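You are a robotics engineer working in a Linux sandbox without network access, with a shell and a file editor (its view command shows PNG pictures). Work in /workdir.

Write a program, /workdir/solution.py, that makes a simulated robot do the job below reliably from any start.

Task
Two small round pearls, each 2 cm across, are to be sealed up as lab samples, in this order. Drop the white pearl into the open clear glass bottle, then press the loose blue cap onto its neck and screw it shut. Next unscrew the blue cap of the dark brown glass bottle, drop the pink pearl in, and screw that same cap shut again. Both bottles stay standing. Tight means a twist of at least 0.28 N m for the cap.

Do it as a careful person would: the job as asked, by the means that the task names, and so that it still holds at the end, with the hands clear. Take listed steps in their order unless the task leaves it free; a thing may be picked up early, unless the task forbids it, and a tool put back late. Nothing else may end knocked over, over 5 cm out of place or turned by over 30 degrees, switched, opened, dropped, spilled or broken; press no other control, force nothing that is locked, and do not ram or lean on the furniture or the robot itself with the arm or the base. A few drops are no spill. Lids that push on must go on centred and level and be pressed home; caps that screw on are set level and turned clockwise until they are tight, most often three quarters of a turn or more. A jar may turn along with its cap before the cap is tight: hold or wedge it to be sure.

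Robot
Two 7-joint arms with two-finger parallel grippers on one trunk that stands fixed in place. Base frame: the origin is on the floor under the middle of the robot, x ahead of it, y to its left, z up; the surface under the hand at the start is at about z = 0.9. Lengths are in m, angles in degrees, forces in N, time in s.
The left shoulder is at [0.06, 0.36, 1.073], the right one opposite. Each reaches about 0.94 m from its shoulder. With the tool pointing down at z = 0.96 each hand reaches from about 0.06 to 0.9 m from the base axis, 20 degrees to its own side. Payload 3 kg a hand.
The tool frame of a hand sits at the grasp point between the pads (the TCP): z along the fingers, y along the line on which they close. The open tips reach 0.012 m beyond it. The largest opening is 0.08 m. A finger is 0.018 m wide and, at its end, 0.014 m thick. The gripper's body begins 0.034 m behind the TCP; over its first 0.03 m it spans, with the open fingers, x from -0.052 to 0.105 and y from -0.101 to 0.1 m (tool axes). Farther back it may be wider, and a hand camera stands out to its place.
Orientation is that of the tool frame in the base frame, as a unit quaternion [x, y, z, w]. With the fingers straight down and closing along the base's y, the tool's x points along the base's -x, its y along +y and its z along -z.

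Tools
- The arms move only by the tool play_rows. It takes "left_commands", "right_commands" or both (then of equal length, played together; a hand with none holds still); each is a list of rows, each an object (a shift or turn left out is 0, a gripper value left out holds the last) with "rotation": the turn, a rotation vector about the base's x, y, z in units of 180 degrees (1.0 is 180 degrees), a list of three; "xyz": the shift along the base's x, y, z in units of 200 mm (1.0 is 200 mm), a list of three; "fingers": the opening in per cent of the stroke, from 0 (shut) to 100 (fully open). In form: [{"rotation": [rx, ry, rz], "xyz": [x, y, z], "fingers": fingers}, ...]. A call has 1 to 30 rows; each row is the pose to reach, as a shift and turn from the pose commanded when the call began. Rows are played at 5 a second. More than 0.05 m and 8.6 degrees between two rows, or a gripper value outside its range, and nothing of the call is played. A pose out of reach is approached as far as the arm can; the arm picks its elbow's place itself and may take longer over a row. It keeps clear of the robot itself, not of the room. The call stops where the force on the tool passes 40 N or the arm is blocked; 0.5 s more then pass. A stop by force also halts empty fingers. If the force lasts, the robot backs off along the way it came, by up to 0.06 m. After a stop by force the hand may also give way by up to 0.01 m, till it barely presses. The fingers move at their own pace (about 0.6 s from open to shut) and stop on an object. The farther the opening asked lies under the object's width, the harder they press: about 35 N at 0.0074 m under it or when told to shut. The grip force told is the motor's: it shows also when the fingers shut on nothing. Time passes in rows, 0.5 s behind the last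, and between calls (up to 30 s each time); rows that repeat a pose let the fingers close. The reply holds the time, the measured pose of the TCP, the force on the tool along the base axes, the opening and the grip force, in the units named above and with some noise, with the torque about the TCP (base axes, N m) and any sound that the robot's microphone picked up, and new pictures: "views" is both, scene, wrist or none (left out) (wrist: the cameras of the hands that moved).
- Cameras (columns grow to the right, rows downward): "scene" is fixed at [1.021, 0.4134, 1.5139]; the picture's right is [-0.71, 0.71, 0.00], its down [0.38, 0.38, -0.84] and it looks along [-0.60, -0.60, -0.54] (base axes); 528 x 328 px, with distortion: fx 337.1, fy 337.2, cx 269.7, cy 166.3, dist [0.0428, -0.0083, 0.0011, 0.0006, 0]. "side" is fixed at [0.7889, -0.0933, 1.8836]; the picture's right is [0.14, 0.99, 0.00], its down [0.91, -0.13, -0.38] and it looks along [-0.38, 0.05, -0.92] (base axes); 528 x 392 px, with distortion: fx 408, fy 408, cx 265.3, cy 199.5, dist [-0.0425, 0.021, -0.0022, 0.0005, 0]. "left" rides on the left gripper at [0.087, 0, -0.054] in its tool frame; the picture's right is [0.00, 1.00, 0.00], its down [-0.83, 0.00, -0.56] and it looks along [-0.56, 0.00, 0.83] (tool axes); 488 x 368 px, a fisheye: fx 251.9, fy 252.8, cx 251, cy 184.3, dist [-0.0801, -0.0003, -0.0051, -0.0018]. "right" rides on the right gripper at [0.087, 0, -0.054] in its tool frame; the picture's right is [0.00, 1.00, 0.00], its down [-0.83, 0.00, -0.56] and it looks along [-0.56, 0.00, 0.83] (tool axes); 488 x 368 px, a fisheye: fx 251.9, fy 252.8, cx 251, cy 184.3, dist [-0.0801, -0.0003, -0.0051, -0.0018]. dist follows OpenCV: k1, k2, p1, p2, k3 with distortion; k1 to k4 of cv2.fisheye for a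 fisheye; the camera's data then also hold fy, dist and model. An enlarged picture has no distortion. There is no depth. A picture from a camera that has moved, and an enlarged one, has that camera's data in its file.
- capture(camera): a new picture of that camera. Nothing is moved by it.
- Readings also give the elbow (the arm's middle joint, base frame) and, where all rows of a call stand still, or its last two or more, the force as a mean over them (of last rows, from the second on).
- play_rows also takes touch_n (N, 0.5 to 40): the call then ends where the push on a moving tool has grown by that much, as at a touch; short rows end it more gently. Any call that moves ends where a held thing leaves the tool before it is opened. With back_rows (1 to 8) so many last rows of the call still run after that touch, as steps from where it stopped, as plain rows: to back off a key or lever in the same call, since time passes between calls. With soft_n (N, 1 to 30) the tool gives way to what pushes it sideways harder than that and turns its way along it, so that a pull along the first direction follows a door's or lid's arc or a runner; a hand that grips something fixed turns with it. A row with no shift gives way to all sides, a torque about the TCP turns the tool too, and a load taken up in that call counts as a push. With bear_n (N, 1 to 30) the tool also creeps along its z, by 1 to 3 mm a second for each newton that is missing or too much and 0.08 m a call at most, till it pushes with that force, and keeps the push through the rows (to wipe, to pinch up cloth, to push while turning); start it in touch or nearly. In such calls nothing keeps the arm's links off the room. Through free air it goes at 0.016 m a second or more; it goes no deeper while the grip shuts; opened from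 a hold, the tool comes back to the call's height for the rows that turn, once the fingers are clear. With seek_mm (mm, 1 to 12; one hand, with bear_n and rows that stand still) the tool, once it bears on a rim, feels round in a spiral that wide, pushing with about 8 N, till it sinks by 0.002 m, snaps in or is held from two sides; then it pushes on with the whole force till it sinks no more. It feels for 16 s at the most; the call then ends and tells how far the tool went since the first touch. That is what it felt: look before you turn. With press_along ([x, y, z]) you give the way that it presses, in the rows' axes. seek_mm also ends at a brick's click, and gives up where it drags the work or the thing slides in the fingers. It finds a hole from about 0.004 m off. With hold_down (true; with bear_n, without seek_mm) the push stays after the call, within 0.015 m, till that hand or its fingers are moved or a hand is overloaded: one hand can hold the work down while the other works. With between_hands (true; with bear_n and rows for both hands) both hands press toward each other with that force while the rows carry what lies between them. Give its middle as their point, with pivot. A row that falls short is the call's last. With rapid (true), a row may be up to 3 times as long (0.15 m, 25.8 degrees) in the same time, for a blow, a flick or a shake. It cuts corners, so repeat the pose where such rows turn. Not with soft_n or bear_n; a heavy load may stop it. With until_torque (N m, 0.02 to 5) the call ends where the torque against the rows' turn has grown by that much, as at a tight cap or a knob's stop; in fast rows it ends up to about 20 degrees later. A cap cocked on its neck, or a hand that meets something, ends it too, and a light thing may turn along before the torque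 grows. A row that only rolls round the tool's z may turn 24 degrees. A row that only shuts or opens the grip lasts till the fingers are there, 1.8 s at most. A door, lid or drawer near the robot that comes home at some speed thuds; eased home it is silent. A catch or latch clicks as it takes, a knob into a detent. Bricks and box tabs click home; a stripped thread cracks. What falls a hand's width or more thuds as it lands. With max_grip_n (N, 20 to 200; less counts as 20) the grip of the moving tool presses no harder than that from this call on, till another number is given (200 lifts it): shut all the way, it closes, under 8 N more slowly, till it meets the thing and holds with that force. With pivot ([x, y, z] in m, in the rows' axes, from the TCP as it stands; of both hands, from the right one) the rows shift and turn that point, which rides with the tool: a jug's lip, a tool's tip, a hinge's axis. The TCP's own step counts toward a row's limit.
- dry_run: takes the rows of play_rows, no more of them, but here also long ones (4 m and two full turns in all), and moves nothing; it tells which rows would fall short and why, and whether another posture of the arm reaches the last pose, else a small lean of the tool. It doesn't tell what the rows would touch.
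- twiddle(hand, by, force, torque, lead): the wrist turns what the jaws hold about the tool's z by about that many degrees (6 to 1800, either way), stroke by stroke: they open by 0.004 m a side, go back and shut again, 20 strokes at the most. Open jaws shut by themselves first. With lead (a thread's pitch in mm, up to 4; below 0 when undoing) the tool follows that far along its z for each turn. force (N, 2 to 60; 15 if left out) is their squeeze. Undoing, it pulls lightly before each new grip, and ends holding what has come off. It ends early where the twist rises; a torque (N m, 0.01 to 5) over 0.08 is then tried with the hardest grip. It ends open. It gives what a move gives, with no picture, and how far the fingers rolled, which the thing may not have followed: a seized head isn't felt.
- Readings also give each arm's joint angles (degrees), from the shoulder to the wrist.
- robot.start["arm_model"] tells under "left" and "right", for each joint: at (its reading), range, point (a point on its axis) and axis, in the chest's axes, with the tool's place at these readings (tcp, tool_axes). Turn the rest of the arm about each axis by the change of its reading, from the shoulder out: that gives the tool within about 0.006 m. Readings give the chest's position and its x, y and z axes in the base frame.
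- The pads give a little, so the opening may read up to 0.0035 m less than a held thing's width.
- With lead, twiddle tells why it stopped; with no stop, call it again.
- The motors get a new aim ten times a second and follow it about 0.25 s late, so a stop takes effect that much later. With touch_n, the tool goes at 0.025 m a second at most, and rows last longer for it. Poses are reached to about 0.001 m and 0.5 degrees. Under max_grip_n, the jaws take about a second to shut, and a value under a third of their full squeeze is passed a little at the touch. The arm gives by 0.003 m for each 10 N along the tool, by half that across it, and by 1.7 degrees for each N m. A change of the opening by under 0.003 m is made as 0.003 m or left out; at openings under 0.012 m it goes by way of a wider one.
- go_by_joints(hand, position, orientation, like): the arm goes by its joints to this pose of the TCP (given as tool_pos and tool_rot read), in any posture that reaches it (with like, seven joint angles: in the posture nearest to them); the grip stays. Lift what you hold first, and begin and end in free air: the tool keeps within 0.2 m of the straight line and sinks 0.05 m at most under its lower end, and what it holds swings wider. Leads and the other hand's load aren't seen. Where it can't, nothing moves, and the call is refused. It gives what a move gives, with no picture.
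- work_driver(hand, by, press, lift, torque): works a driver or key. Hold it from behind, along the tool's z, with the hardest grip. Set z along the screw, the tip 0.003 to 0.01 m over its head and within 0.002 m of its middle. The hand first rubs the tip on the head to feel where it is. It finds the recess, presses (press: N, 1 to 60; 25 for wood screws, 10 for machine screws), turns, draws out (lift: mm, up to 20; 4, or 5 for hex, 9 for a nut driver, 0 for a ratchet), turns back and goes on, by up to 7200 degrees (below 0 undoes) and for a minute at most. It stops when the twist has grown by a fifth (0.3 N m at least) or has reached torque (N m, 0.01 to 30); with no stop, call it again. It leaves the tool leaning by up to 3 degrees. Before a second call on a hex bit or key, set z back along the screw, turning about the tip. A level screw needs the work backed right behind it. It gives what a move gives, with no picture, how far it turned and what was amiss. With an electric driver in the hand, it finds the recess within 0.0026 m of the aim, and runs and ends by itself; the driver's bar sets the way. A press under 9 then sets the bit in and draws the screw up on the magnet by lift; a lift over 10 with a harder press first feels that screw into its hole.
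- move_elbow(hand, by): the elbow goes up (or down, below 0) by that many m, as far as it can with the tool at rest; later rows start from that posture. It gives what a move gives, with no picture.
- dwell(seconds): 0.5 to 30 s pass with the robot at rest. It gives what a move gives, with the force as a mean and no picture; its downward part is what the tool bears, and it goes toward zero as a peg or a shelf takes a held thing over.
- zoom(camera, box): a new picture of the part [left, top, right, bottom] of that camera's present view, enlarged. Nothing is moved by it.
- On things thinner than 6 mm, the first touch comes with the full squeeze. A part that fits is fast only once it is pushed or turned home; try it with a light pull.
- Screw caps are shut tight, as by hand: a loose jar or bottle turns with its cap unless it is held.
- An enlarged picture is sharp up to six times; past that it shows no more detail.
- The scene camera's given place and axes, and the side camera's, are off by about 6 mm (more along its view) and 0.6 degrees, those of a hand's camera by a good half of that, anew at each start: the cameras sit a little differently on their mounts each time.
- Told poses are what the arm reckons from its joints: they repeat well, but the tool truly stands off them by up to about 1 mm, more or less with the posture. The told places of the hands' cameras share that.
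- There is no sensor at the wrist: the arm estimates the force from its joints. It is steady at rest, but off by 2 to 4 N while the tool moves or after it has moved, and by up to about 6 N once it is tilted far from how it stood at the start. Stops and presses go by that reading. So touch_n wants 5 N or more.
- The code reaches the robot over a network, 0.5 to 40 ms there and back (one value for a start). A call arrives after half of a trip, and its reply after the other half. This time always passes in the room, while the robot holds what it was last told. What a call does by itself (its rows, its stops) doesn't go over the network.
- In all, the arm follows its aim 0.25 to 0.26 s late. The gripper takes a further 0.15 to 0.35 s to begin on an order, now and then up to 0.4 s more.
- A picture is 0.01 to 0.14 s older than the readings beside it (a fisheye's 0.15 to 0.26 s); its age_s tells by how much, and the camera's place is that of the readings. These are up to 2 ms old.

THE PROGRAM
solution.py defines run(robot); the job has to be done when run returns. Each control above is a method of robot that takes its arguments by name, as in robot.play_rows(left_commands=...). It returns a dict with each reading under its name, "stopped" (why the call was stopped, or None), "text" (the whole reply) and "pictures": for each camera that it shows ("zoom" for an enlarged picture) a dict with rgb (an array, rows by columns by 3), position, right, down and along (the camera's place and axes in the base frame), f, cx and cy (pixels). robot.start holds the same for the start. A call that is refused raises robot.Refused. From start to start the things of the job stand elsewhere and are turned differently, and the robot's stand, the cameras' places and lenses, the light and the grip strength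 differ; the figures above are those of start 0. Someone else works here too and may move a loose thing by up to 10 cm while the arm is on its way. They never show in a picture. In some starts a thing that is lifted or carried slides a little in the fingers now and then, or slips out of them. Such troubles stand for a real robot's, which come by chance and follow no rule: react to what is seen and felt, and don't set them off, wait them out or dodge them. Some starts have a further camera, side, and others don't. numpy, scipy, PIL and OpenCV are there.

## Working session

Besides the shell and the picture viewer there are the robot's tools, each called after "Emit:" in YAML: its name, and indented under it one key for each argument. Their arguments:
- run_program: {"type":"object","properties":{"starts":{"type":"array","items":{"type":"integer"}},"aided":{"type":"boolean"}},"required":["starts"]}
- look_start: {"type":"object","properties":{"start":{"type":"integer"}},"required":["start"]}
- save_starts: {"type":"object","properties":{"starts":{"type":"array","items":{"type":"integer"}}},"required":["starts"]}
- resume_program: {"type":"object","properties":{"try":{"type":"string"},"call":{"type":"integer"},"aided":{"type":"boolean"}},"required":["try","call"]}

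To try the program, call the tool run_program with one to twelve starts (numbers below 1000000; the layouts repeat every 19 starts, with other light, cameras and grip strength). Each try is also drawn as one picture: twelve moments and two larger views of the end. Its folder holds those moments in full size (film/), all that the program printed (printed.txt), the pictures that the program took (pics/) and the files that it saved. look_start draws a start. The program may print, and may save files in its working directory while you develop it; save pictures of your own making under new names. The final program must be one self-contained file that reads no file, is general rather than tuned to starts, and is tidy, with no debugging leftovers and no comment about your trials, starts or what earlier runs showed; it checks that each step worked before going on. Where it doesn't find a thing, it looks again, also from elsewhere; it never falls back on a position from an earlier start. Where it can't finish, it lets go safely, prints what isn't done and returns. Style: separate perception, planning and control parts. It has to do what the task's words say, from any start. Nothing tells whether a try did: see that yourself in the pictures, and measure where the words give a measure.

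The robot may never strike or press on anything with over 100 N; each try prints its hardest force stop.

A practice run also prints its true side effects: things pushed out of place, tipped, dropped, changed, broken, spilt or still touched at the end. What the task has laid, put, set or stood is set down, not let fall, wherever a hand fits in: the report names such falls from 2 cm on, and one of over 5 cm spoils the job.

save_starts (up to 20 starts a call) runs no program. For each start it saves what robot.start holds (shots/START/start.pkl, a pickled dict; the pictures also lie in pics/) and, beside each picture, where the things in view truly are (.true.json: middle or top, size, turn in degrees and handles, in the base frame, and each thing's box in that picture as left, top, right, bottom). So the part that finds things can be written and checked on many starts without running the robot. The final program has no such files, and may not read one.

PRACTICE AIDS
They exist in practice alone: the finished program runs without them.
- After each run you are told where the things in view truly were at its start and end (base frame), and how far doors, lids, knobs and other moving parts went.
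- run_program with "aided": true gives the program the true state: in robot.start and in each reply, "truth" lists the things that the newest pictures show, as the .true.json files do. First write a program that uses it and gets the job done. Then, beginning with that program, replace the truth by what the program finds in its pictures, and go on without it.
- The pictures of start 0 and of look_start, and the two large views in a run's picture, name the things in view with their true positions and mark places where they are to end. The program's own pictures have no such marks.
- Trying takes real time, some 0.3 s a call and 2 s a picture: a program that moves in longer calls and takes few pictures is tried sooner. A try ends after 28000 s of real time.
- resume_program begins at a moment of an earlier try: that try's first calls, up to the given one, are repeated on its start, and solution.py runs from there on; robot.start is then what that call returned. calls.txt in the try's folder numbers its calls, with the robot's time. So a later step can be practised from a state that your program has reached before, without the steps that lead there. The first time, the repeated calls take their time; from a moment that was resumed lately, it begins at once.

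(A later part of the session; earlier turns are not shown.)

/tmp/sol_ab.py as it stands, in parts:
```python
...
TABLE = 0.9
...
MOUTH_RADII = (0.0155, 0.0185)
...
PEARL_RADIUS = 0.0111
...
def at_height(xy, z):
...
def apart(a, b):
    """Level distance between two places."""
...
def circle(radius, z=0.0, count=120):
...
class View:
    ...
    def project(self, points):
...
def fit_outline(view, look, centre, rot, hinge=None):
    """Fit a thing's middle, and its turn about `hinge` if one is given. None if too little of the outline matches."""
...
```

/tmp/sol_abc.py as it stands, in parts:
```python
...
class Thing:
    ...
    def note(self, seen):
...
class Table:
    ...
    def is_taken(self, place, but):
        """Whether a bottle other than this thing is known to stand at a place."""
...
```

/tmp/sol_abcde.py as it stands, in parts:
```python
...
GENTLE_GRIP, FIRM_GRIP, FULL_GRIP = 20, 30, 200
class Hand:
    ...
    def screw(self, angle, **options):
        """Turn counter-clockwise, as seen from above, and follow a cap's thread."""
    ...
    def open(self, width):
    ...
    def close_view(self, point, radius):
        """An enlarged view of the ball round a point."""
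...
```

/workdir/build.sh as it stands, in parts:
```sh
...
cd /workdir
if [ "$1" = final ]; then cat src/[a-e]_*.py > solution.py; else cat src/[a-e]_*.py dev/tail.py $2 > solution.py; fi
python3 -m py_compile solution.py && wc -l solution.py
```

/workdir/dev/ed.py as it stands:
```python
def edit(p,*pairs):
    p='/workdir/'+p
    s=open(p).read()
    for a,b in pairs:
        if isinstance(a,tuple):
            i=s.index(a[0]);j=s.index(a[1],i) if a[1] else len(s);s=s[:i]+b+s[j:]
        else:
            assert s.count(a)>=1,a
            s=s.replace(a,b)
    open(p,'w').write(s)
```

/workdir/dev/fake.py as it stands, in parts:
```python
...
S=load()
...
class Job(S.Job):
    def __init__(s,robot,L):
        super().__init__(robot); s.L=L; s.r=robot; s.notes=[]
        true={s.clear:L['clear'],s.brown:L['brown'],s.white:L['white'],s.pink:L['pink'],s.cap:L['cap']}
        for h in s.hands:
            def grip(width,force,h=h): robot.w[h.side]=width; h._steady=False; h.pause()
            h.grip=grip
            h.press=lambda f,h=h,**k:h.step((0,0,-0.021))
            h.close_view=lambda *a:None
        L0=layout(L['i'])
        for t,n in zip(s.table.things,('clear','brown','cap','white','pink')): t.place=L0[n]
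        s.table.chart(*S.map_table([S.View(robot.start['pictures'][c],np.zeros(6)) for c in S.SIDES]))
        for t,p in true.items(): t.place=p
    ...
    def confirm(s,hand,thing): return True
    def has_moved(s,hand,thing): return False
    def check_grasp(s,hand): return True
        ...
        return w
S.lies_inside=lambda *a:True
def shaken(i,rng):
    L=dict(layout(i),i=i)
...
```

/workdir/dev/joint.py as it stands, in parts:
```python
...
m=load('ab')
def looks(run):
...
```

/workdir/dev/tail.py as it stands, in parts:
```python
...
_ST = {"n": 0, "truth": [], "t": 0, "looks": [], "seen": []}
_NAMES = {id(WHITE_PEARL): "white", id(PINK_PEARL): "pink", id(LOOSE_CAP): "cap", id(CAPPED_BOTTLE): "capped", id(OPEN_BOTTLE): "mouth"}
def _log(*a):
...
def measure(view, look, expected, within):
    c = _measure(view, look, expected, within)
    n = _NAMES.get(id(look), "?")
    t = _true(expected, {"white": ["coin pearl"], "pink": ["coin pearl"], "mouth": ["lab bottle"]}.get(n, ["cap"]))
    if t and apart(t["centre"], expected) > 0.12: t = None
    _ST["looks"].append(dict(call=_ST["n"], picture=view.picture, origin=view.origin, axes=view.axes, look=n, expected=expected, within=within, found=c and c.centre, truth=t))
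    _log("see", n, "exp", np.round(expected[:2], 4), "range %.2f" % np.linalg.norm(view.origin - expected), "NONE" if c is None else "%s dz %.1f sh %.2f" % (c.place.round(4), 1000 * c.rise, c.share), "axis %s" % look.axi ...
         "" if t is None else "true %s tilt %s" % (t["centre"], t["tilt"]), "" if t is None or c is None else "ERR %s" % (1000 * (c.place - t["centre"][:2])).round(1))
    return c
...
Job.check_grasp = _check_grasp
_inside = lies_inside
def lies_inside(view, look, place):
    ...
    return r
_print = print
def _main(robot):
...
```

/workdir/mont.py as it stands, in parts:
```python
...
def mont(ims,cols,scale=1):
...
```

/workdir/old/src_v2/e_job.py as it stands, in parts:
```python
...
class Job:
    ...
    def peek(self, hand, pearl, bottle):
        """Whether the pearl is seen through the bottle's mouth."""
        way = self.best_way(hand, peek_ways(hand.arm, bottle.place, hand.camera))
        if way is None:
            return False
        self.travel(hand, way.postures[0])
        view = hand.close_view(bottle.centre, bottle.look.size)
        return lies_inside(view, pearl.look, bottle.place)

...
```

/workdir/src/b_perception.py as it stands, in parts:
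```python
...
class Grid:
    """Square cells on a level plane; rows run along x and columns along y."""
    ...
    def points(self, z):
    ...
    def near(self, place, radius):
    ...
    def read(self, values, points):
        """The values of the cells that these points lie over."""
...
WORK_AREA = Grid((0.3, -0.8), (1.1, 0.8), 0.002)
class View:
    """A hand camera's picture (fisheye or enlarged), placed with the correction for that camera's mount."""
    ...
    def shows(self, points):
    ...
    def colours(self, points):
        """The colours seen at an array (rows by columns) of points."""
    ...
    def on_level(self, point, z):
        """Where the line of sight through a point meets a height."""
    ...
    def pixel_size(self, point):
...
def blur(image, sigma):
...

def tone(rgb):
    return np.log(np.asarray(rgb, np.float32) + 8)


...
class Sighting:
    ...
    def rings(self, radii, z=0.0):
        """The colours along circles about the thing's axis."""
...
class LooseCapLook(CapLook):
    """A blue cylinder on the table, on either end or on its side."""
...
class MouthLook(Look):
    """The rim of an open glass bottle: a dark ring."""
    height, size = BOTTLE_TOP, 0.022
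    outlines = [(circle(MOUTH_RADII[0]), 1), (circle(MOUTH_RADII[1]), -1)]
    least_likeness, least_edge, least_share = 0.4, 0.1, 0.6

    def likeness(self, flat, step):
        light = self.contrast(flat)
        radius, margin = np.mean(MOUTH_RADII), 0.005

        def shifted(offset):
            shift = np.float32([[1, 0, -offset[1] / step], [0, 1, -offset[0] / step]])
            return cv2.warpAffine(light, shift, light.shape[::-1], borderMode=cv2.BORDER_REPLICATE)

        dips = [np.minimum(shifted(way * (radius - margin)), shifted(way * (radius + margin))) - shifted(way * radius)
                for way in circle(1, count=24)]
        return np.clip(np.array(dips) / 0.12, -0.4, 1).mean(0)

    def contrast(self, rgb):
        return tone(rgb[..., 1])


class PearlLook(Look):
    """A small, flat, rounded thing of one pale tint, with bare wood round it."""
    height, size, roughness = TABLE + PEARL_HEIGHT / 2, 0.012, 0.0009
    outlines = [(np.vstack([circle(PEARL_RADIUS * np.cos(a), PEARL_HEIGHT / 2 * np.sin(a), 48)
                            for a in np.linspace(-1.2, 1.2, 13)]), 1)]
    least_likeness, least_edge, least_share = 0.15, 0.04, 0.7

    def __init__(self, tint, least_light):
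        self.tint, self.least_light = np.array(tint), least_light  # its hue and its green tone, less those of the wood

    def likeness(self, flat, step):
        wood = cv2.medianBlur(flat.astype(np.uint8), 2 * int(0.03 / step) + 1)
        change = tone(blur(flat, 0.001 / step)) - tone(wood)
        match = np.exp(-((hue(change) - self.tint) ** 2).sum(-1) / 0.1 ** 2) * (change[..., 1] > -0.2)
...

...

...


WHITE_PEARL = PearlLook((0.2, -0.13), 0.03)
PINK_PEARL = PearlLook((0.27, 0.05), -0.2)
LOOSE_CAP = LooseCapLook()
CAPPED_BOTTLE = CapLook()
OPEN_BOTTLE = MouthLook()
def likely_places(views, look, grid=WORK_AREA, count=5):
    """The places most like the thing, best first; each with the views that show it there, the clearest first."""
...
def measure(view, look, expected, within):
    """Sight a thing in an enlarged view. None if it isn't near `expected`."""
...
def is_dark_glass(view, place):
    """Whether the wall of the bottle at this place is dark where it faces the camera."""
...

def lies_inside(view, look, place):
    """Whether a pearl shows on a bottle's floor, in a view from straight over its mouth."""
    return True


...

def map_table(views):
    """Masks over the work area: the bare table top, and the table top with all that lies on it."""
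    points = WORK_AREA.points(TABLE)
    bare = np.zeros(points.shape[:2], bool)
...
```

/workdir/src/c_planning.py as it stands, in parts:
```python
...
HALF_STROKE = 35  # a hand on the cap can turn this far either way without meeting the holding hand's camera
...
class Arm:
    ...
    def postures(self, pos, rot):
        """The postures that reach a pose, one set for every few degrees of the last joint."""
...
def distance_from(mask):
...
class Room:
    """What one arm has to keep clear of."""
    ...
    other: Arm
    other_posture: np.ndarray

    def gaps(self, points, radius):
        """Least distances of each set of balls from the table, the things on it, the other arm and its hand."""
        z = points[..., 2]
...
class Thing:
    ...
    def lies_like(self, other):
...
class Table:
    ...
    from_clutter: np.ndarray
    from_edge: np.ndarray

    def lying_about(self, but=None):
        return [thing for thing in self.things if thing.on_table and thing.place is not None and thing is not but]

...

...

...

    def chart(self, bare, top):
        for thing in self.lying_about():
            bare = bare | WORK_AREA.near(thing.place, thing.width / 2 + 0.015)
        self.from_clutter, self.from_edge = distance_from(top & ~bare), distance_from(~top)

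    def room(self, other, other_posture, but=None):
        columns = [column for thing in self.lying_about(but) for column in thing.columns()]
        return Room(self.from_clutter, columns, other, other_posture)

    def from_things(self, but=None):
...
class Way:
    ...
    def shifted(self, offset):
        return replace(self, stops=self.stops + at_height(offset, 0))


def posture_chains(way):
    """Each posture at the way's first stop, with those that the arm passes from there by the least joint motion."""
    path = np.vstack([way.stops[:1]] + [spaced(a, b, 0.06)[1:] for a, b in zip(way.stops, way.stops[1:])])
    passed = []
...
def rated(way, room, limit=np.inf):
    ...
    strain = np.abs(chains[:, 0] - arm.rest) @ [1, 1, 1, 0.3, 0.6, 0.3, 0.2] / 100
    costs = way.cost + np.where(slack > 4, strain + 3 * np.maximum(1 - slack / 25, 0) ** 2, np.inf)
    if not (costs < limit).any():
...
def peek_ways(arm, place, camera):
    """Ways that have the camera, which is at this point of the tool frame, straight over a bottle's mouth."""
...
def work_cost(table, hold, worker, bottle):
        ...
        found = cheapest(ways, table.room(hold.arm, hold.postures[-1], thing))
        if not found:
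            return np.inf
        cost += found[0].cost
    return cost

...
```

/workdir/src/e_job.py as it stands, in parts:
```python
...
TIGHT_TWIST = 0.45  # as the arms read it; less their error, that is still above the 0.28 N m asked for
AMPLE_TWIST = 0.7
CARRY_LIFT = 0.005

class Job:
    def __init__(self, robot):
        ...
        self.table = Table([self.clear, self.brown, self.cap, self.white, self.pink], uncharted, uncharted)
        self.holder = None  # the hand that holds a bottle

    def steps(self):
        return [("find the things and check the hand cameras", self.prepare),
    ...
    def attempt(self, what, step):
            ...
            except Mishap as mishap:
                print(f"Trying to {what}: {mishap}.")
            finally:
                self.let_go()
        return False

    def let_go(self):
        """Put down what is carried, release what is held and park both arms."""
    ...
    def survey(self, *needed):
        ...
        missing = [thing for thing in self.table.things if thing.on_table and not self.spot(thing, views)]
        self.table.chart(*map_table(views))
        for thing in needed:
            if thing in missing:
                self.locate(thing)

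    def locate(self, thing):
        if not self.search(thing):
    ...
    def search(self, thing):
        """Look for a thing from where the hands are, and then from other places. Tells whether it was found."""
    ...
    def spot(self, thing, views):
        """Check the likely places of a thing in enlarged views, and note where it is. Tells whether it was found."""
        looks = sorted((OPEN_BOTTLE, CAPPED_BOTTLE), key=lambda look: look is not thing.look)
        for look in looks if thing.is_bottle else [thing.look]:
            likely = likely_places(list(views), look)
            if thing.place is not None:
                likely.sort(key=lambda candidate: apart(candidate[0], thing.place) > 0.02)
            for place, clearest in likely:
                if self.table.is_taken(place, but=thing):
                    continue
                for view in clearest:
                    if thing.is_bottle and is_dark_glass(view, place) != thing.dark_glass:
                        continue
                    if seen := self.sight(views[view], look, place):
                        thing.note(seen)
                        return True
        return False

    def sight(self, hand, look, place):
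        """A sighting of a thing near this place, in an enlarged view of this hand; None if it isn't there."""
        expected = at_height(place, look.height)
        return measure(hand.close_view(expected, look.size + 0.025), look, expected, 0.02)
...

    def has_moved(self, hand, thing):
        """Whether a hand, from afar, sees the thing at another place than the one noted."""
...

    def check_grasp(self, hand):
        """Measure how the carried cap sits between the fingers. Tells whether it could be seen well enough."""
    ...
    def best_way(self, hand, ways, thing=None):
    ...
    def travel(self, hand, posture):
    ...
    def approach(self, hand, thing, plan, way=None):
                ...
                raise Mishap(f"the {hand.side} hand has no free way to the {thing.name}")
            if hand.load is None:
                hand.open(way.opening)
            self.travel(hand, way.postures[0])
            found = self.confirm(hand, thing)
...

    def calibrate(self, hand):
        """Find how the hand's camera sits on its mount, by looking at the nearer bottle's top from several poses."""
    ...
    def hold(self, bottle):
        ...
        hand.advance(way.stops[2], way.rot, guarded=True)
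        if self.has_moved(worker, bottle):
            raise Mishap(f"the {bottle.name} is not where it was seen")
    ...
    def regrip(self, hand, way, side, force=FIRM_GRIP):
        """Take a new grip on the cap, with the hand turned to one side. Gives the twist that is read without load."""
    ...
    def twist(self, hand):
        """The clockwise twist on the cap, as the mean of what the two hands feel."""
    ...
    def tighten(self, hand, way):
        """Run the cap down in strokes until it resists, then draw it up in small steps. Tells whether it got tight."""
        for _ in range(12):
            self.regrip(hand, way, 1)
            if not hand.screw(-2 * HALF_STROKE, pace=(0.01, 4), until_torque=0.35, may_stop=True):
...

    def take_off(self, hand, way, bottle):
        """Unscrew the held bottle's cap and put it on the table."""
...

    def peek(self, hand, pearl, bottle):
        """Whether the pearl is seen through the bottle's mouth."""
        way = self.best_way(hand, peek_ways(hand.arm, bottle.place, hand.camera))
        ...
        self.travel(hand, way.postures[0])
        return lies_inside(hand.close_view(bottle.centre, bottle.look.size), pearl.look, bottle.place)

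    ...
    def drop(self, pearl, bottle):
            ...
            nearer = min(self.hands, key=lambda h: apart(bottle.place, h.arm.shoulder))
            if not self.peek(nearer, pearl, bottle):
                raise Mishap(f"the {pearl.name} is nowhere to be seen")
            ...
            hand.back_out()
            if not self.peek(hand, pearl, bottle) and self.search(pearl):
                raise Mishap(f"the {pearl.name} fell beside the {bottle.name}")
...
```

```bash
cd /workdir; cat > dev/e1.py <<'E'
from ed import edit
edit('src/b_perception.py',
('''def tone(rgb):''','''def around(image, radius):
    """For each pixel, the values on a circle round it (along the first axis)."""
    shifts = [np.float32([[1, 0, -y], [0, 1, -x]]) for x, y, _ in circle(radius, count=24)]
    return np.array([cv2.warpAffine(image, shift, image.shape[::-1], borderMode=cv2.BORDER_REPLICATE)
                     for shift in shifts])


def tone(rgb):'''),
(('''    least_likeness, least_edge, least_share = 0.4, 0.1, 0.6''','class PearlLook'),
'''    least_likeness, least_edge, least_share = 0.4, 0.1, 0.5

    def likeness(self, flat, step):
        light = self.contrast(flat)
        inside, rim, outside = (around(light, (np.mean(MOUTH_RADII) + off) / step) for off in (-0.005, 0, 0.005))
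        return np.clip((np.minimum(inside, outside) - rim) / 0.12, -0.4, 1).mean(0)

    def contrast(self, rgb):
        return tone(rgb[..., :2].mean(-1))


'''),
('''WHITE_PEARL = PearlLook(''','''class BottledPearlLook(Look):
    """A pale, rounded thing on a bottle's floor, seen through the mouth."""
    height, size, roughness = PearlLook.height + 0.005, PearlLook.size, PearlLook.roughness
    outlines = PearlLook.outlines
    least_likeness, least_edge, least_share = 0.6, 0.04, 0.7

    def likeness(self, flat, step):
        light = self.contrast(flat)
        inside, outside = (around(light, part * PEARL_RADIUS / step) for part in (0.6, 1.25))
        return np.clip((inside - outside) / 0.05, -0.4, 1).mean(0)

    def contrast(self, rgb):
        return tone(rgb[..., 2])


WHITE_PEARL = PearlLook('''),
('''LOOSE_CAP = LooseCapLook()''','''BOTTLED_PEARL = BottledPearlLook()
LOOSE_CAP = LooseCapLook()'''),
(('def lies_inside','def calibrate'),''),
('''def map_table(views):
    """Masks over the work area: the bare table top, and the table top with all that lies on it."""
''','''def hidden_by(view, columns):
    """A mask over the work area: where upright columns (place, radius, top) hide the table in a view."""
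    hidden = np.zeros(WORK_AREA.xy.shape[:2], bool)
    for place, radius, top in columns:
        shadow = view.on_level(at_height(place, top), TABLE)[:2] - place
        along = np.clip((WORK_AREA.xy - place) @ shadow / (shadow @ shadow + 1e-9), 0, 1)
        hidden |= np.linalg.norm(WORK_AREA.xy - place - along[..., None] * shadow, axis=-1) < radius + 0.015
    return hidden


def map_table(views):
    """Masks over the work area: the bare table top, and the table top with all that lies on it."""
'''),
)
edit('src/c_planning.py',
('''    def chart(self, bare, top):
        for thing in self.lying_about():
            bare = bare | WORK_AREA.near(thing.place, thing.width / 2 + 0.015)
        self.from_clutter, self.from_edge = distance_from(top & ~bare), distance_from(~top)

    def room(self, other, other_posture, but=None):
        columns = [column for thing in self.lying_about(but) for column in thing.columns()]
        return Room(self.from_clutter, columns, other, other_posture)
''','''    def columns(self, but=None):
        return [column for thing in self.lying_about(but) for column in thing.columns()]

    def chart(self, views):
        """Map the clutter: all that covers the table top and isn't one of the things."""
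        bare, top = map_table(views)
        bare |= np.all([hidden_by(view, self.columns()) for view in views], 0)
        self.from_clutter, self.from_edge = distance_from(top & ~bare), distance_from(~top)

    def room(self, other, other_posture, but=None):
        return Room(self.from_clutter, self.columns(but), other, other_posture, self.failed_ways)
'''),
('''    from_edge: np.ndarray

''','''    from_edge: np.ndarray
    failed_ways: list = field(default_factory=list)

'''),
('''    other_posture: np.ndarray

''','''    other_posture: np.ndarray
    failed_ways: list  # others are preferred to these, so that a retry doesn't meet the same trouble

'''),
('''        return replace(self, stops=self.stops + at_height(offset, 0))
''','''        return replace(self, stops=self.stops + at_height(offset, 0))

    def is_like(self, other):
        return (self.arm is other.arm and np.linalg.norm(self.stops[-1] - other.stops[-1]) < 0.02
                and np.abs(self.rot - other.rot).max() < 0.4)
'''),
('''    costs = way.cost + np.where(slack > 4,''','''    costs = way.cost + 3 * sum(map(way.is_like, room.failed_ways))
    costs = costs + np.where(slack > 4,'''),
)
edit('src/e_job.py',
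('''        self.table.chart(*map_table(views))
        for thing in needed:
            if thing in missing:
                self.locate(thing)
''','''        for thing in needed:
            if thing in missing:
                self.locate(thing)
        self.table.chart(views)
'''),
(('    def has_moved','    def check_grasp'),'''    def has_moved(self, thing):
        """Whether a free hand, from afar, sees the thing at another place than the one noted."""
        noted = replace(thing)
        if self.search(thing) and not thing.lies_like(noted):
            return True
        thing.place = noted.place
        return False

'''),
('self.has_moved(worker, bottle)','self.has_moved(bottle)'),
('''            if hand.load is None:
                hand.open(way.opening)
''','''            self.last_way = way
            if hand.load is None:
                hand.open(way.opening)
'''),
('''            if not found:
                self.locate(thing)
''','''            if not found:
                self.table.failed_ways.append(way)
                self.locate(thing)
'''),
('''                print(f"Trying to {what}: {mishap}.")
            finally:
''','''                print(f"Trying to {what}: {mishap}.")
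                if self.last_way:
                    self.table.failed_ways.append(self.last_way)
            finally:
                self.last_way = None
'''),
('''        self.holder = None  # the hand that holds a bottle
''','''        self.holder = None  # the hand that holds a bottle
        self.last_way = None  # of the step under way
'''),
('''        return lies_inside(hand.close_view(bottle.centre, bottle.look.size), pearl.look, bottle.place)''',
'''        view = hand.close_view(bottle.centre, bottle.look.size)
        return measure(view, BOTTLED_PEARL, at_height(bottle.place, BOTTLED_PEARL.height), 0.022) is not None'''),
('''    def peek(self, hand, pearl, bottle):
        """Whether the pearl is seen through the bottle's mouth."""''','''    def peek(self, hand, bottle):
        """Whether a pearl is seen through the bottle's mouth."""'''),
('self.peek(nearer, pearl, bottle)','self.peek(nearer, bottle)'),
('self.peek(hand, pearl, bottle)','self.peek(hand, bottle)'),
(('''        for _ in range(12):
            self.regrip(hand, way, 1)''','    def take_off'),'''        force = FIRM_GRIP
        for _ in range(12):
            self.regrip(hand, way, 1)
            if not hand.screw(-2 * HALF_STROKE, pace=(0.01, 4), until_torque=0.35, may_stop=True):
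                continue
            idle = self.regrip(hand, way, 1, force)
            for _ in range(int(2 * HALF_STROKE / FINE_TURN)):
                hand.screw(-FINE_TURN)
                if self.twist(hand) - idle > AMPLE_TWIST:
                    break
            if self.twist(hand) - idle > TIGHT_TWIST:
                return True
            force = FULL_GRIP
        return False

'''),
('AMPLE_TWIST = 0.7\n','AMPLE_TWIST = 0.6\nFINE_TURN = 1.5\n'),
)
edit('dev/tail.py',
(('_inside = lies_inside','_print = print'),''),
('id(OPEN_BOTTLE): "mouth"}','id(OPEN_BOTTLE): "mouth", id(BOTTLED_PEARL): "inside"}'),
('"pink": ["coin pearl"],','"pink": ["coin pearl"], "inside": ["coin pearl"],'),
)
edit('dev/fake.py',
('S.lies_inside=lambda *a:True\n',''),
('def has_moved(s,hand,thing): return False','def has_moved(s,thing): return False\n    def peek(s,hand,b):\n        w=s.best_way(hand,S.peek_ways(hand.arm,b.place,hand.camera));s.travel(hand,w.postures[0]) if w else s.notes.append("NOPEEK");return True'),
("s.table.chart(*S.map_table([S.View(robot.start['pictures'][c],np.zeros(6)) for c in S.SIDES]))","s.table.chart([S.View(robot.start['pictures'][c],np.zeros(6)) for c in S.SIDES])"),
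)
E
cd dev; python3 e1.py; cd ..; cat > dev/t4.py <<'E'
import sys,cv2,numpy as np,glob,pickle
sys.path.insert(0,'/workdir/dev');sys.path.insert(0,'/workdir')
from joint import looks,m
def view(l,deg=None,seed=0):
    p=dict(l['picture'])
    if deg:
        gain,bl,noise=deg;rng=np.random.default_rng(seed)
        x=p['rgb'].astype(np.float32)*gain
        if bl: x=cv2.GaussianBlur(x,(0,0),bl)
        p['rgb']=np.clip(x+rng.normal(size=x.shape)*noise,0,255).round()
    v=m.View(p,np.zeros(6));v.origin,v.axes=l['origin'],l['axes'];return v
if __name__=='__main__':
  B=m.BOTTLED_PEARL
  for run in sys.argv[1:]:
    for l in looks(run):
        if l['look'].startswith('inside'):
            for deg in (None,(0.6,1.5,4),(1.15,0,2)):
                v=view(l,deg);e=m.at_height(l['expected'],B.height)
                g=m.Grid(e[:2]-0.06,e[:2]+0.06,0.001);lk=B.likeness(v.colours(g.points(B.height)),0.001)
                c=[(round(1000*m.apart(p,e)),round(float(g.read(lk,p)),2)) for p,_ in m.likely_places([v],B,g,5)]
                s=m.measure(v,B,e,0.022)
                print(run,l['call'],deg,c,s and (round(s.share,2),round(1000*s.rise,1),round(1000*m.apart(s.place,l['truth']['centre']),1)))
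        elif l['look'] in('capped','cap','white','pink'):
            v=view(l);e=m.at_height(v.on_level(l['expected'],m.BOTTLE_TOP),m.BOTTLE_TOP)
            s=m.measure(v,m.OPEN_BOTTLE,e,0.03)
            if s: print('FALSE mouth',run,l['call'],l['look'],s.share,s.place)
        elif l['look']=='mouth':
            s=m.measure(view(l),m.OPEN_BOTTLE,l['expected'],0.02)
            if (s is None)!=(l['found'] is None) or s and np.linalg.norm(s.centre-l['found'])>0.002: print('DIFF',run,l['call'],l['found'],s and (s.centre,s.share),l['truth'] and l['truth']['centre'])
E
python3 dev/t4.py 015_start1 015_start3 017_start0 017_start1
```

```text
015_start1 91 None [(18, 1.0), (19, 0.96), (19, 0.81), (37, 0.68), (59, 0.63)] (np.float64(1.0), np.float64(6.8), 0.7)
015_start1 91 (0.6, 1.5, 4) [(18, 1.0), (21, 0.99), (18, 0.81), (59, 0.63), (17, 0.63)] None
015_start1 91 (1.15, 0, 2) [(18, 1.0), (16, 0.97), (18, 0.79), (37, 0.67), (40, 0.6)] (np.float64(1.0), np.float64(6.4), 0.7)
015_start3 107 None [(13, 1.0), (23, 0.91), (21, 0.86), (59, 0.8), (48, 0.76)] (np.float64(0.76), np.float64(20.0), 1.8)
015_start3 107 (0.6, 1.5, 4) [(12, 1.0), (18, 0.89), (22, 0.85), (57, 0.75), (46, 0.7)] (np.float64(0.75), np.float64(14.0), 1.6)
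015_start3 107 (1.15, 0, 2) [(13, 1.0), (21, 0.88), (21, 0.86), (59, 0.8), (48, 0.75)] (np.float64(0.76), np.float64(20.0), 1.8)
017_start0 105 None [(2, 1.0), (24, 0.9), (60, 0.85), (24, 0.78), (18, 0.74)] None
017_start0 105 (0.6, 1.5, 4) [(1, 1.0), (25, 0.96), (23, 0.84), (23, 0.8), (47, 0.76)] None
017_start0 105 (1.15, 0, 2) [(3, 1.0), (24, 0.9), (60, 0.84), (24, 0.79), (18, 0.74)] None
FALSE mouth 017_start0 284 capped 0.9027777777777778 [0.54593884 0.09339416]
FALSE mouth 017_start0 289 capped 0.9027777777777778 [0.54594363 0.09334833]
017_start0 321 None [(25, 0.95), (24, 0.94), (54, 0.87), (53, 0.83), (56, 0.78)] None
017_start0 321 (0.6, 1.5, 4) [(23, 0.94), (25, 0.88), (53, 0.82), (30, 0.81), (52, 0.8)] None
017_start0 321 (1.15, 0, 2) [(25, 0.96), (26, 0.94), (54, 0.86), (53, 0.81), (53, 0.76)] None
FALSE mouth 017_start0 328 capped 0.875 [0.54581078 0.09320007]
FALSE mouth 017_start0 332 capped 0.8888888888888888 [0.54580196 0.09317176]
017_start1 86 None [(5, 1.0), (19, 0.74), (27, 0.71), (26, 0.63), (59, 0.62)] None
017_start1 86 (0.6, 1.5, 4) [(5, 1.0), (27, 0.83), (20, 0.75), (26, 0.68), (55, 0.67)] None
017_start1 86 (1.15, 0, 2) [(5, 1.0), (27, 0.75), (19, 0.74), (26, 0.64), (56, 0.62)] None
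017_start1 363 None [(5, 1.0), (26, 0.95), (31, 0.92), (53, 0.86), (32, 0.82)] (np.float64(0.76), np.float64(-9.2), 6.4)
017_start1 363 (0.6, 1.5, 4) [(5, 1.0), (26, 0.98), (54, 0.88), (30, 0.88), (33, 0.84)] (np.float64(0.76), np.float64(-3.6), 6.5)
017_start1 363 (1.15, 0, 2) [(5, 1.0), (26, 0.95), (30, 0.87), (33, 0.87), (53, 0.84)] None
```

```bash
cd /workdir; cat > dev/e1.py <<'E'
from ed import edit
edit('src/b_perception.py',
('''for part in (0.6, 1.25))
        return np.clip((inside - outside) / 0.05, -0.4, 1).mean(0)''','''for part in (0.8, 1.15))
        return blur(np.clip((inside - outside) / 0.05, -0.4, 1).mean(0), 1.0)'''))
E
cd dev; python3 e1.py; cd ..;sed -i "s/elif l\['look'\] in('capped'/elif len(sys.argv)>9 and l['look'] in('capped'/" dev/t4.py; python3 dev/t4.py 015_start1 015_start3 017_start0 017_start1
```

```text
015_start1 91 None [(15, 0.99), (18, 0.9), (17, 0.61)] (np.float64(1.0), np.float64(6.1), 0.7)
015_start1 91 (0.6, 1.5, 4) [(15, 1.0), (19, 0.91), (17, 0.64)] (np.float64(1.0), np.float64(5.7), 0.5)
015_start1 91 (1.15, 0, 2) [(15, 0.99), (18, 0.9), (17, 0.63)] (np.float64(1.0), np.float64(6.1), 0.7)
015_start3 107 None [(16, 0.91), (21, 0.73), (19, 0.68), (60, 0.62)] (np.float64(0.76), np.float64(20.0), 1.8)
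015_start3 107 (0.6, 1.5, 4) [(15, 0.93), (19, 0.68), (22, 0.68)] (np.float64(0.72), np.float64(20.2), 1.9)
015_start3 107 (1.15, 0, 2) [(16, 0.91), (22, 0.71), (19, 0.68)] (np.float64(0.76), np.float64(20.0), 1.8)
017_start0 105 None [(0, 0.8), (23, 0.78), (23, 0.66), (61, 0.63), (18, 0.62)] None
017_start0 105 (0.6, 1.5, 4) [(23, 0.81), (0, 0.77), (23, 0.66), (48, 0.61), (18, 0.6)] None
017_start0 105 (1.15, 0, 2) [(0, 0.79), (23, 0.78), (23, 0.67), (18, 0.62), (61, 0.6)] None
017_start0 321 None [(23, 0.8), (22, 0.7), (52, 0.61)] None
017_start0 321 (0.6, 1.5, 4) [(24, 0.81), (22, 0.76), (53, 0.61)] None
017_start0 321 (1.15, 0, 2) [(24, 0.8), (22, 0.7), (52, 0.61)] None
017_start1 86 None [(1, 0.99), (19, 0.64), (25, 0.61)] (np.float64(1.0), np.float64(1.8), 1.5)
017_start1 86 (0.6, 1.5, 4) [(1, 0.99), (19, 0.65)] (np.float64(0.9), np.float64(1.3), 1.1)
017_start1 86 (1.15, 0, 2) [(1, 0.99), (19, 0.64), (25, 0.61), (27, 0.6)] (np.float64(0.9), np.float64(1.8), 1.5)
017_start1 363 None [(1, 0.98), (24, 0.77), (27, 0.7), (53, 0.64)] (np.float64(1.0), np.float64(11.8), 1.6)
017_start1 363 (0.6, 1.5, 4) [(2, 0.98), (24, 0.79), (30, 0.62), (53, 0.62)] (np.float64(0.96), np.float64(13.4), 1.7)
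017_start1 363 (1.15, 0, 2) [(1, 0.98), (24, 0.77), (27, 0.69), (53, 0.65)] (np.float64(1.0), np.float64(11.9), 1.6)
```

```bash
cd /workdir; cat > dev/t5.py <<'E'
from t4 import *
from mont import mont
B=m.BOTTLED_PEARL;B.least_share=0.3;ims=[]
for run in ('015_start3','017_start0','017_start1'):
    for l in looks(run):
        if l['look'].startswith('inside'):
            v=view(l);e=m.at_height(l['expected'],B.height)
            g=m.Grid(e[:2]-0.06,e[:2]+0.06,0.001)
            im=v.rgb[:,:,::-1].astype(np.uint8).copy()
            for p,_ in m.likely_places([v],B,g,3):
                s=m.fit_outline(v,B,p,np.eye(3))
                print(run,l['call'],round(1000*m.apart(p,e)),s and (s.share,s.rise))
                if s:
                    for q in v.project(s.centre+m.circle(m.PEARL_RADIUS)): cv2.circle(im,tuple(q.round().astype(int)),0,(0,0,255))
            ims.append(im)
cv2.imwrite('/workdir/view/a.png',mont(ims,3))
E
cd dev; python3 t5.py
```

```text
015_start3 107 16 (np.float64(0.7638888888888888), np.float64(0.019977293158999543))
015_start3 107 21 (np.float64(0.3333333333333333), np.float64(0.02836540498376139))
015_start3 107 19 (np.float64(0.3333333333333333), np.float64(0.008330018532446193))
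017_start0 105 0 (np.float64(0.6111111111111112), np.float64(0.012507329771798581))
017_start0 105 23 (np.float64(0.3611111111111111), np.float64(0.008870810458681655))
017_start0 105 23 None
017_start0 321 23 (np.float64(0.6666666666666666), np.float64(-0.032781470121640566))
017_start0 321 22 (np.float64(0.4166666666666667), np.float64(-0.0425149884717545))
017_start0 321 52 (np.float64(0.3611111111111111), np.float64(-0.11039159615688343))
017_start1 86 1 (np.float64(1.0), np.float64(0.001831720624647537))
017_start1 86 19 (np.float64(0.4166666666666667), np.float64(-0.011652191684094482))
017_start1 86 25 None
017_start1 363 1 (np.float64(1.0), np.float64(0.011789110725928031))
017_start1 363 24 (np.float64(0.5555555555555556), np.float64(-0.010000650883997597))
017_start1 363 27 (np.float64(0.7361111111111112), np.float64(-0.02137382073430294))
```

View /workdir/view/a.png

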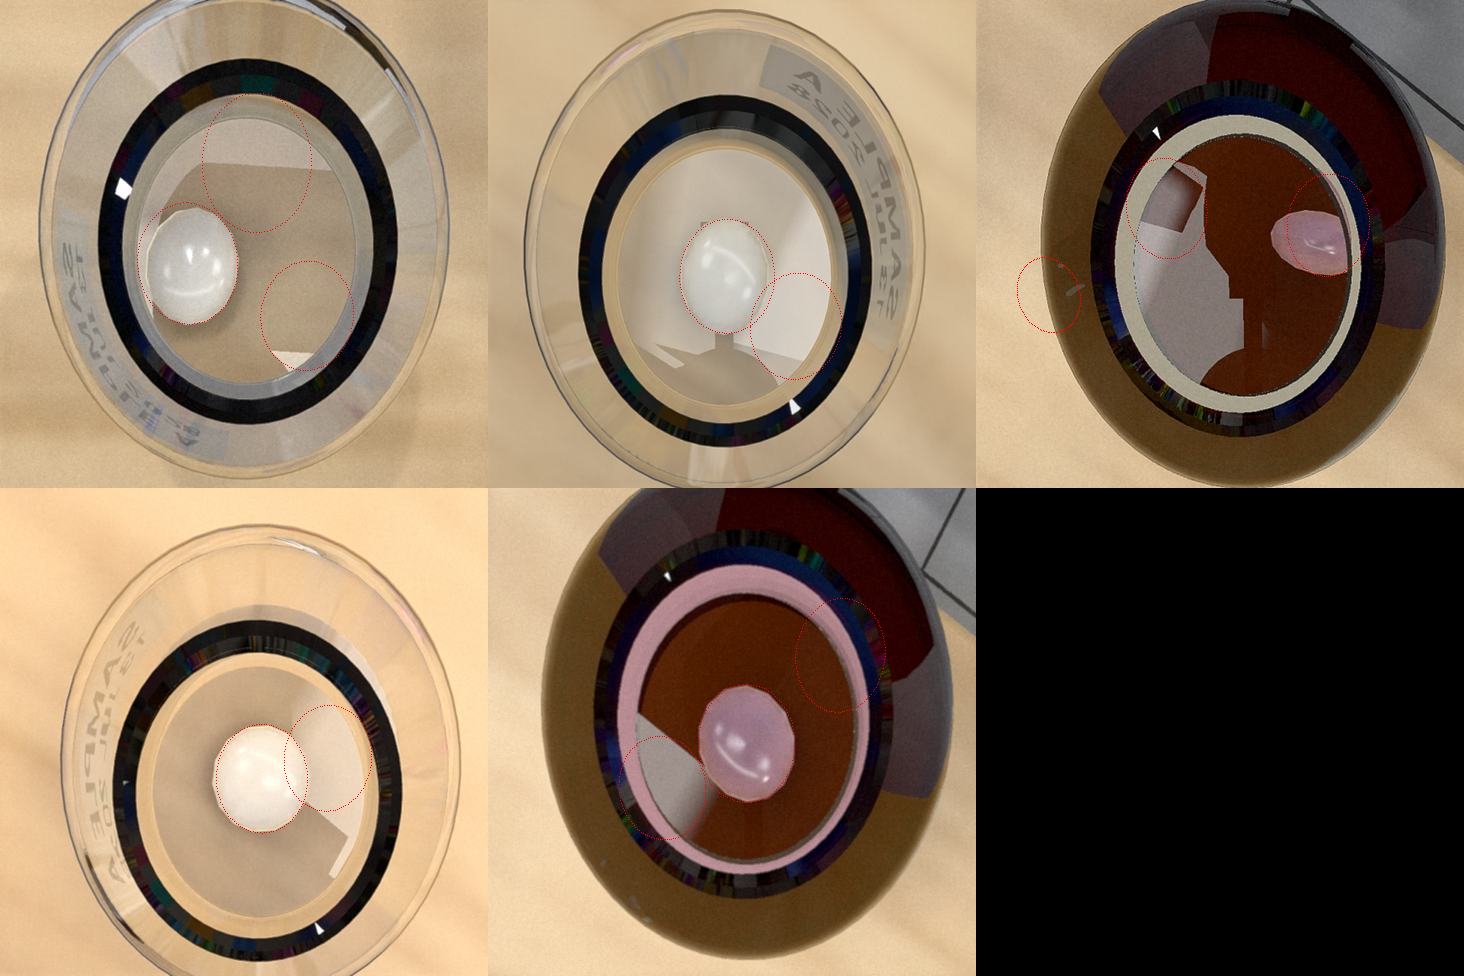

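```bash
cd /workdir; cat > dev/e1.py <<'E'
from ed import edit
edit('src/b_perception.py',
('''        return tone(rgb[..., 2])


WHITE''','''        return tone(rgb[..., 2])

    def confirms(self, seen):
        """Reflections can have much of its outline, but they are patchy inside that."""
        inside = self.contrast(seen.rings(PEARL_RADIUS * np.array([0.3, 0.5, 0.7])))
        return np.ptp(np.percentile(inside, (5, 70))) < 0.2


WHITE'''),
('''    height, size, roughness = PearlLook.height + 0.005, PearlLook.size, PearlLook.roughness
    outlines = PearlLook.outlines
    least_likeness, least_edge, least_share = 0.6, 0.04, 0.7''','''    height, size, roughness = PearlLook.height + 0.005, PearlLook.size, 0.0012
    outlines = PearlLook.outlines
    least_likeness, least_edge, least_share = 0.6, 0.03, 0.65'''))
edit('src/e_job.py',
('BOTTLED_PEARL.height), 0.022)','BOTTLED_PEARL.height), 0.02)'),
(('''        looks = sorted((OPEN_BOTTLE, CAPPED''','    def sight'),'''        looks = sorted((OPEN_BOTTLE, CAPPED_BOTTLE), key=lambda look: look is not thing.look)
        for look in looks if thing.is_bottle else [thing.look]:
            likely = likely_places(list(views), look)
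            if thing.place is not None and look is thing.look:
                last = at_height(thing.place, look.height)
                likely.insert(0, (last, sorted((view for view in views if view.shows(last)),
                                               key=lambda view: view.pixel_size(last))))
            for place, clearest in likely:
                if self.table.is_taken(place, but=thing):
                    continue
                for view in clearest:
                    if thing.is_bottle and is_dark_glass(view, place) != thing.dark_glass:
                        continue
                    if seen := self.sight(views[view], look, place):
                        thing.note(seen)
                        return True
        return False

'''))
E
cd dev; python3 e1.py; sed -i 's/e,0.022)/e,0.02)/' t4.py; python3 t4.py 015_start1 015_start3 017_start0 017_start1; sed -i "s/s and (s.share,s.rise))/s and (s.share,s.rise,np.ptp(np.percentile(B.contrast(s.rings(m.PEARL_RADIUS*np.array([0.3,0.5,0.7]))),(5,70)))))/; s/('015_start3',/('015_start1','015_start3',/" t5.py; python3 t5.py | sed 's/np.float[0-9]*//g'
```

```text
015_start1 91 None [(15, 0.99), (18, 0.9), (17, 0.61)] (np.float64(1.0), np.float64(5.8), 0.7)
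015_start1 91 (0.6, 1.5, 4) [(15, 1.0), (19, 0.91), (17, 0.64)] (np.float64(1.0), np.float64(5.5), 0.6)
015_start1 91 (1.15, 0, 2) [(15, 0.99), (18, 0.9), (17, 0.63)] (np.float64(1.0), np.float64(5.8), 0.7)
015_start3 107 None [(16, 0.91), (21, 0.73), (19, 0.68), (60, 0.62)] None
015_start3 107 (0.6, 1.5, 4) [(15, 0.93), (19, 0.68), (22, 0.68)] None
015_start3 107 (1.15, 0, 2) [(16, 0.91), (22, 0.71), (19, 0.68)] None
017_start0 105 None [(0, 0.8), (23, 0.78), (23, 0.66), (61, 0.63), (18, 0.62)] (np.float64(0.72), np.float64(-2.7), 1.0)
017_start0 105 (0.6, 1.5, 4) [(23, 0.81), (0, 0.77), (23, 0.66), (48, 0.61), (18, 0.6)] (np.float64(0.75), np.float64(0.8), 1.4)
017_start0 105 (1.15, 0, 2) [(0, 0.79), (23, 0.78), (23, 0.67), (18, 0.62), (61, 0.6)] (np.float64(0.79), np.float64(-10.6), 0.9)
017_start0 321 None [(23, 0.8), (22, 0.7), (52, 0.61)] None
017_start0 321 (0.6, 1.5, 4) [(24, 0.81), (22, 0.76), (53, 0.61)] None
017_start0 321 (1.15, 0, 2) [(24, 0.8), (22, 0.7), (52, 0.61)] None
017_start1 86 None [(1, 0.99), (19, 0.64), (25, 0.61)] (np.float64(1.0), np.float64(2.5), 1.4)
017_start1 86 (0.6, 1.5, 4) [(1, 0.99), (19, 0.65)] (np.float64(0.99), np.float64(2.2), 1.3)
017_start1 86 (1.15, 0, 2) [(1, 0.99), (19, 0.64), (25, 0.61), (27, 0.6)] (np.float64(1.0), np.float64(2.6), 1.4)
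017_start1 363 None [(1, 0.98), (24, 0.77), (27, 0.7), (53, 0.64)] (np.float64(1.0), np.float64(11.3), 1.7)
017_start1 363 (0.6, 1.5, 4) [(2, 0.98), (24, 0.79), (30, 0.62), (53, 0.62)] (np.float64(0.96), np.float64(13.6), 1.6)
017_start1 363 (1.15, 0, 2) [(1, 0.98), (24, 0.77), (27, 0.69), (53, 0.65)] (np.float64(1.0), np.float64(11.3), 1.7)
015_start1 91 15 ((1.0), (0.00582336907958636), (0.09665100574493479))
015_start1 91 18 ((0.6944444444444444), (-0.0025221955648817573), (0.05999367237091047))
015_start1 91 17 ((0.3888888888888889), (0.01107774331685818), (0.05157527923583949))
015_start3 107 16 ((0.8611111111111112), (0.013400557341533337), (0.2130364894866945))
015_start3 107 21 ((0.3194444444444444), (0.014792703302766164), (0.2728114128112793))
015_start3 107 19 ((0.4305555555555556), (0.0018839234539719252), (0.056366920471191406))
017_start0 105 0 ((0.7222222222222222), (-0.002704974795496584), (0.06242928504943812))
017_start0 105 23 ((0.5138888888888888), (-0.002522221013066095), (0.46934847831726056))
017_start0 105 23 ((0.3333333333333333), (0.004028518242074175), (0.3133247613906862))
017_start0 321 23 ((0.7638888888888888), (-0.03213180902563173), (2.3697562217712402))
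017_start0 321 22 ((0.4444444444444444), (-0.06309832515895542), (1.3519944190979003))
017_start0 321 52 ((0.3888888888888889), (-0.023098794925414445), (1.6937851548194884))
017_start1 86 1 ((1.0), (0.00247899388248507), (0.07775859832763743))
017_start1 86 19 ((0.4583333333333333), (-0.009907498815911353), (0.07453293800353933))
017_start1 86 25 ((0.3194444444444444), (-0.02313282976682063), (0.05873444080352819))
017_start1 363 1 ((1.0), (0.011265216535254141), (0.11877636909484846))
017_start1 363 24 ((0.6527777777777778), (-0.0067777338429791945), (0.7182950258255003))
017_start1 363 27 ((0.8333333333333334), (-0.021634473578532654), (2.1123428344726562))
```

```bash
cd /workdir; sed -i 's/least_likeness, least_edge, least_share = 0.6, 0.03, 0.65/least_likeness, least_edge, least_share = 0.6, 0.03, 0.8/; s/(5, 70))) < 0.2/(5, 70))) < 0.3/' src/b_perception.py; cd dev; cat layouts.py | head -30; (FLIP=2 timeout 550 python3 fake.py 6 8 9 > /tmp/f2.txt 2>&1 &); timeout 560 python3 fake.py 0 2 4 6 8 9 10 11 12 13; cat /tmp/f2.txt
```

```text
import json,glob,numpy as np,functools
@functools.cache
def layout(i):
    seen={}
    for j in range(i%19,76,19):
      for f in glob.glob(f'/workdir/shots/{j}/pics/*.true.json'):
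        for t in json.load(open(f))['things']:
            if 'centre' in t: seen[(t['name'],tuple(t['centre']))]=t
    L={}
    caps=[k[1] for k in seen if k[0]=='cap']
    L['brown']=np.array([c for c in caps if c[2]>1][0][:2])
    lo=[c for c in caps if c[2]<1]
    L["cap"]=np.array(lo[0][:2]) if lo else np.array({7:[0.76,-0.17],9:[0.71,-0.17]}[i%19])
    L['capknown']=bool(lo)
    L['clear']=np.array([k[1] for k in seen if k[0]=='lab bottle' and np.linalg.norm(np.array(k[1][:2])-L['brown'])>0.01][0][:2])
    p=sorted([k[1] for k in seen if k[0]=='coin pearl'],key=lambda c:c[1])
    L['white']=np.array(p[0][:2]);L['pink']=np.array(p[-1][:2])
    return L
== 0 0  Both pearls are sealed in their bottles.
   l:clear az180 t85 c11.3 h32 a16/30 | l:brown az65 t85 c5.8 h83 a16/121 | put [ 0.6  -0.23] lean 0 | l:brown az65 t85 c8.4 h89 a16/121 t 26
== 2 2  Both pearls are sealed in their bottles.
   l:clear az160 t85 c10.1 h55 a16/82 | r:brown az-175 t85 c6.6 h56 a16/93 | put [0.6  0.16] lean 0 | r:brown az-170 t85 c8.7 h52 a16/90 t 40
== 4 4  Both pearls are sealed in their bottles.
   l:clear az119 t85 c8.6 h27 a16/39 | r:brown az-155 t85 c8.1 h68 a16/12 | put [0.69 0.19] lean 0 | l:pink  az-14 t15 c7.8 | r:brown az-155 t85 c11.5 h48 a16/12 t 28
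== 6 6  Both pearls are sealed in their bottles.
   l:clear az105 t85 c9.2 h31 a16/130 | l:brown az105 t85 c7.8 h8 a16/58 | put [ 0.63 -0.2 ] lean 0 | l:brown az105 t85 c9.8 h8 a16/58 t 34
== 8 8  Both pearls are sealed in their bottles.
   l:clear az-175 t85 c11.0 h13 a16/87 | l:brown az125 t85 c6.5 h81 a16/178 | put [0.57 0.04] lean 0 | l:brown az125 t85 c10.0 h81 a16/178 t 35
== 9 9  Both pearls are sealed in their bottles.
   l:clear az90 t85 c9.0 h64 a16/43 | r:brown az-165 t85 c7.2 h59 a16/43 | put [0.66 0.37] lean 0 | r:brown az-160 t85 c10.1 h38 a16/23 t 77
== 10 10  Both pearls are sealed in their bottles.
   r:white az119 t15 c5.9 | l:clear az90 t85 c9.8 h51 a16/54 | r:brown az-80 t85 c6.1 h144 a16/74 | put [0.75 0.19] lean 0 | l:pink  az-149 t30 c8.8 | r:brown az-95 t85 c10.8 h58 a16/54 t 90
== 11 11  Both pearls are sealed in their bottles.
   l:clear az-160 t85 c11.9 h6 a15/44 | l:brown az75 t85 c6.2 h33 a16/92 | put [ 0.57 -0.02] lean 0 | l:brown az75 t85 c8.7 h33 a16/92 t 34
== 12 12  Both pearls are sealed in their bottles.
   l:clear az170 t85 c8.9 h122 a16/231 | r:brown az-85 t85 c6.1 h104 a16/32 | put [0.63 0.31] lean 0 | r:brown az-85 t85 c7.9 h104 a16/32 t 48
== 13 13  Both pearls are sealed in their bottles.
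   l:clear az155 t85 c8.8 h107 a16/131 | l:brown az115 t85 c6.3 h37 a16/105 | put [ 0.69 -0.17] lean 0 | l:brown az115 t85 c8.4 h37 a16/105 t 31
== 6 6  Both pearls are sealed in their bottles.
   r:cap az78 t15 c1.6 | put [ 0.63 -0.2 ] lean 20 | l:clear az105 t85 c8.9 h31 a16/130 | l:brown az105 t85 c7.8 h8 a16/58 | put [ 0.63 -0.2 ] lean 0 | l:brown az105 t85 c9.8 h8 a16/58 t 33
== 8 8  Both pearls are sealed in their bottles.
   r:cap az103 t15 c14.8 | put [ 0.6  -0.23] lean 50 | l:clear az-175 t85 c10.8 h13 a16/87 | l:brown az125 t85 c6.5 h81 a16/178 | put [0.57 0.04] lean 0 | l:brown az125 t85 c10.0 h81 a16/178 t 40
== 9 9  Trying to screw the loose cap onto the clear bottle: the left hand has no free way to the cap.
Not done: screw the loose cap onto the clear bottle; unscrew the brown bottle's cap; drop the pink pearl into the brown bottle; screw the brown bottle shut again.
    t 10
```

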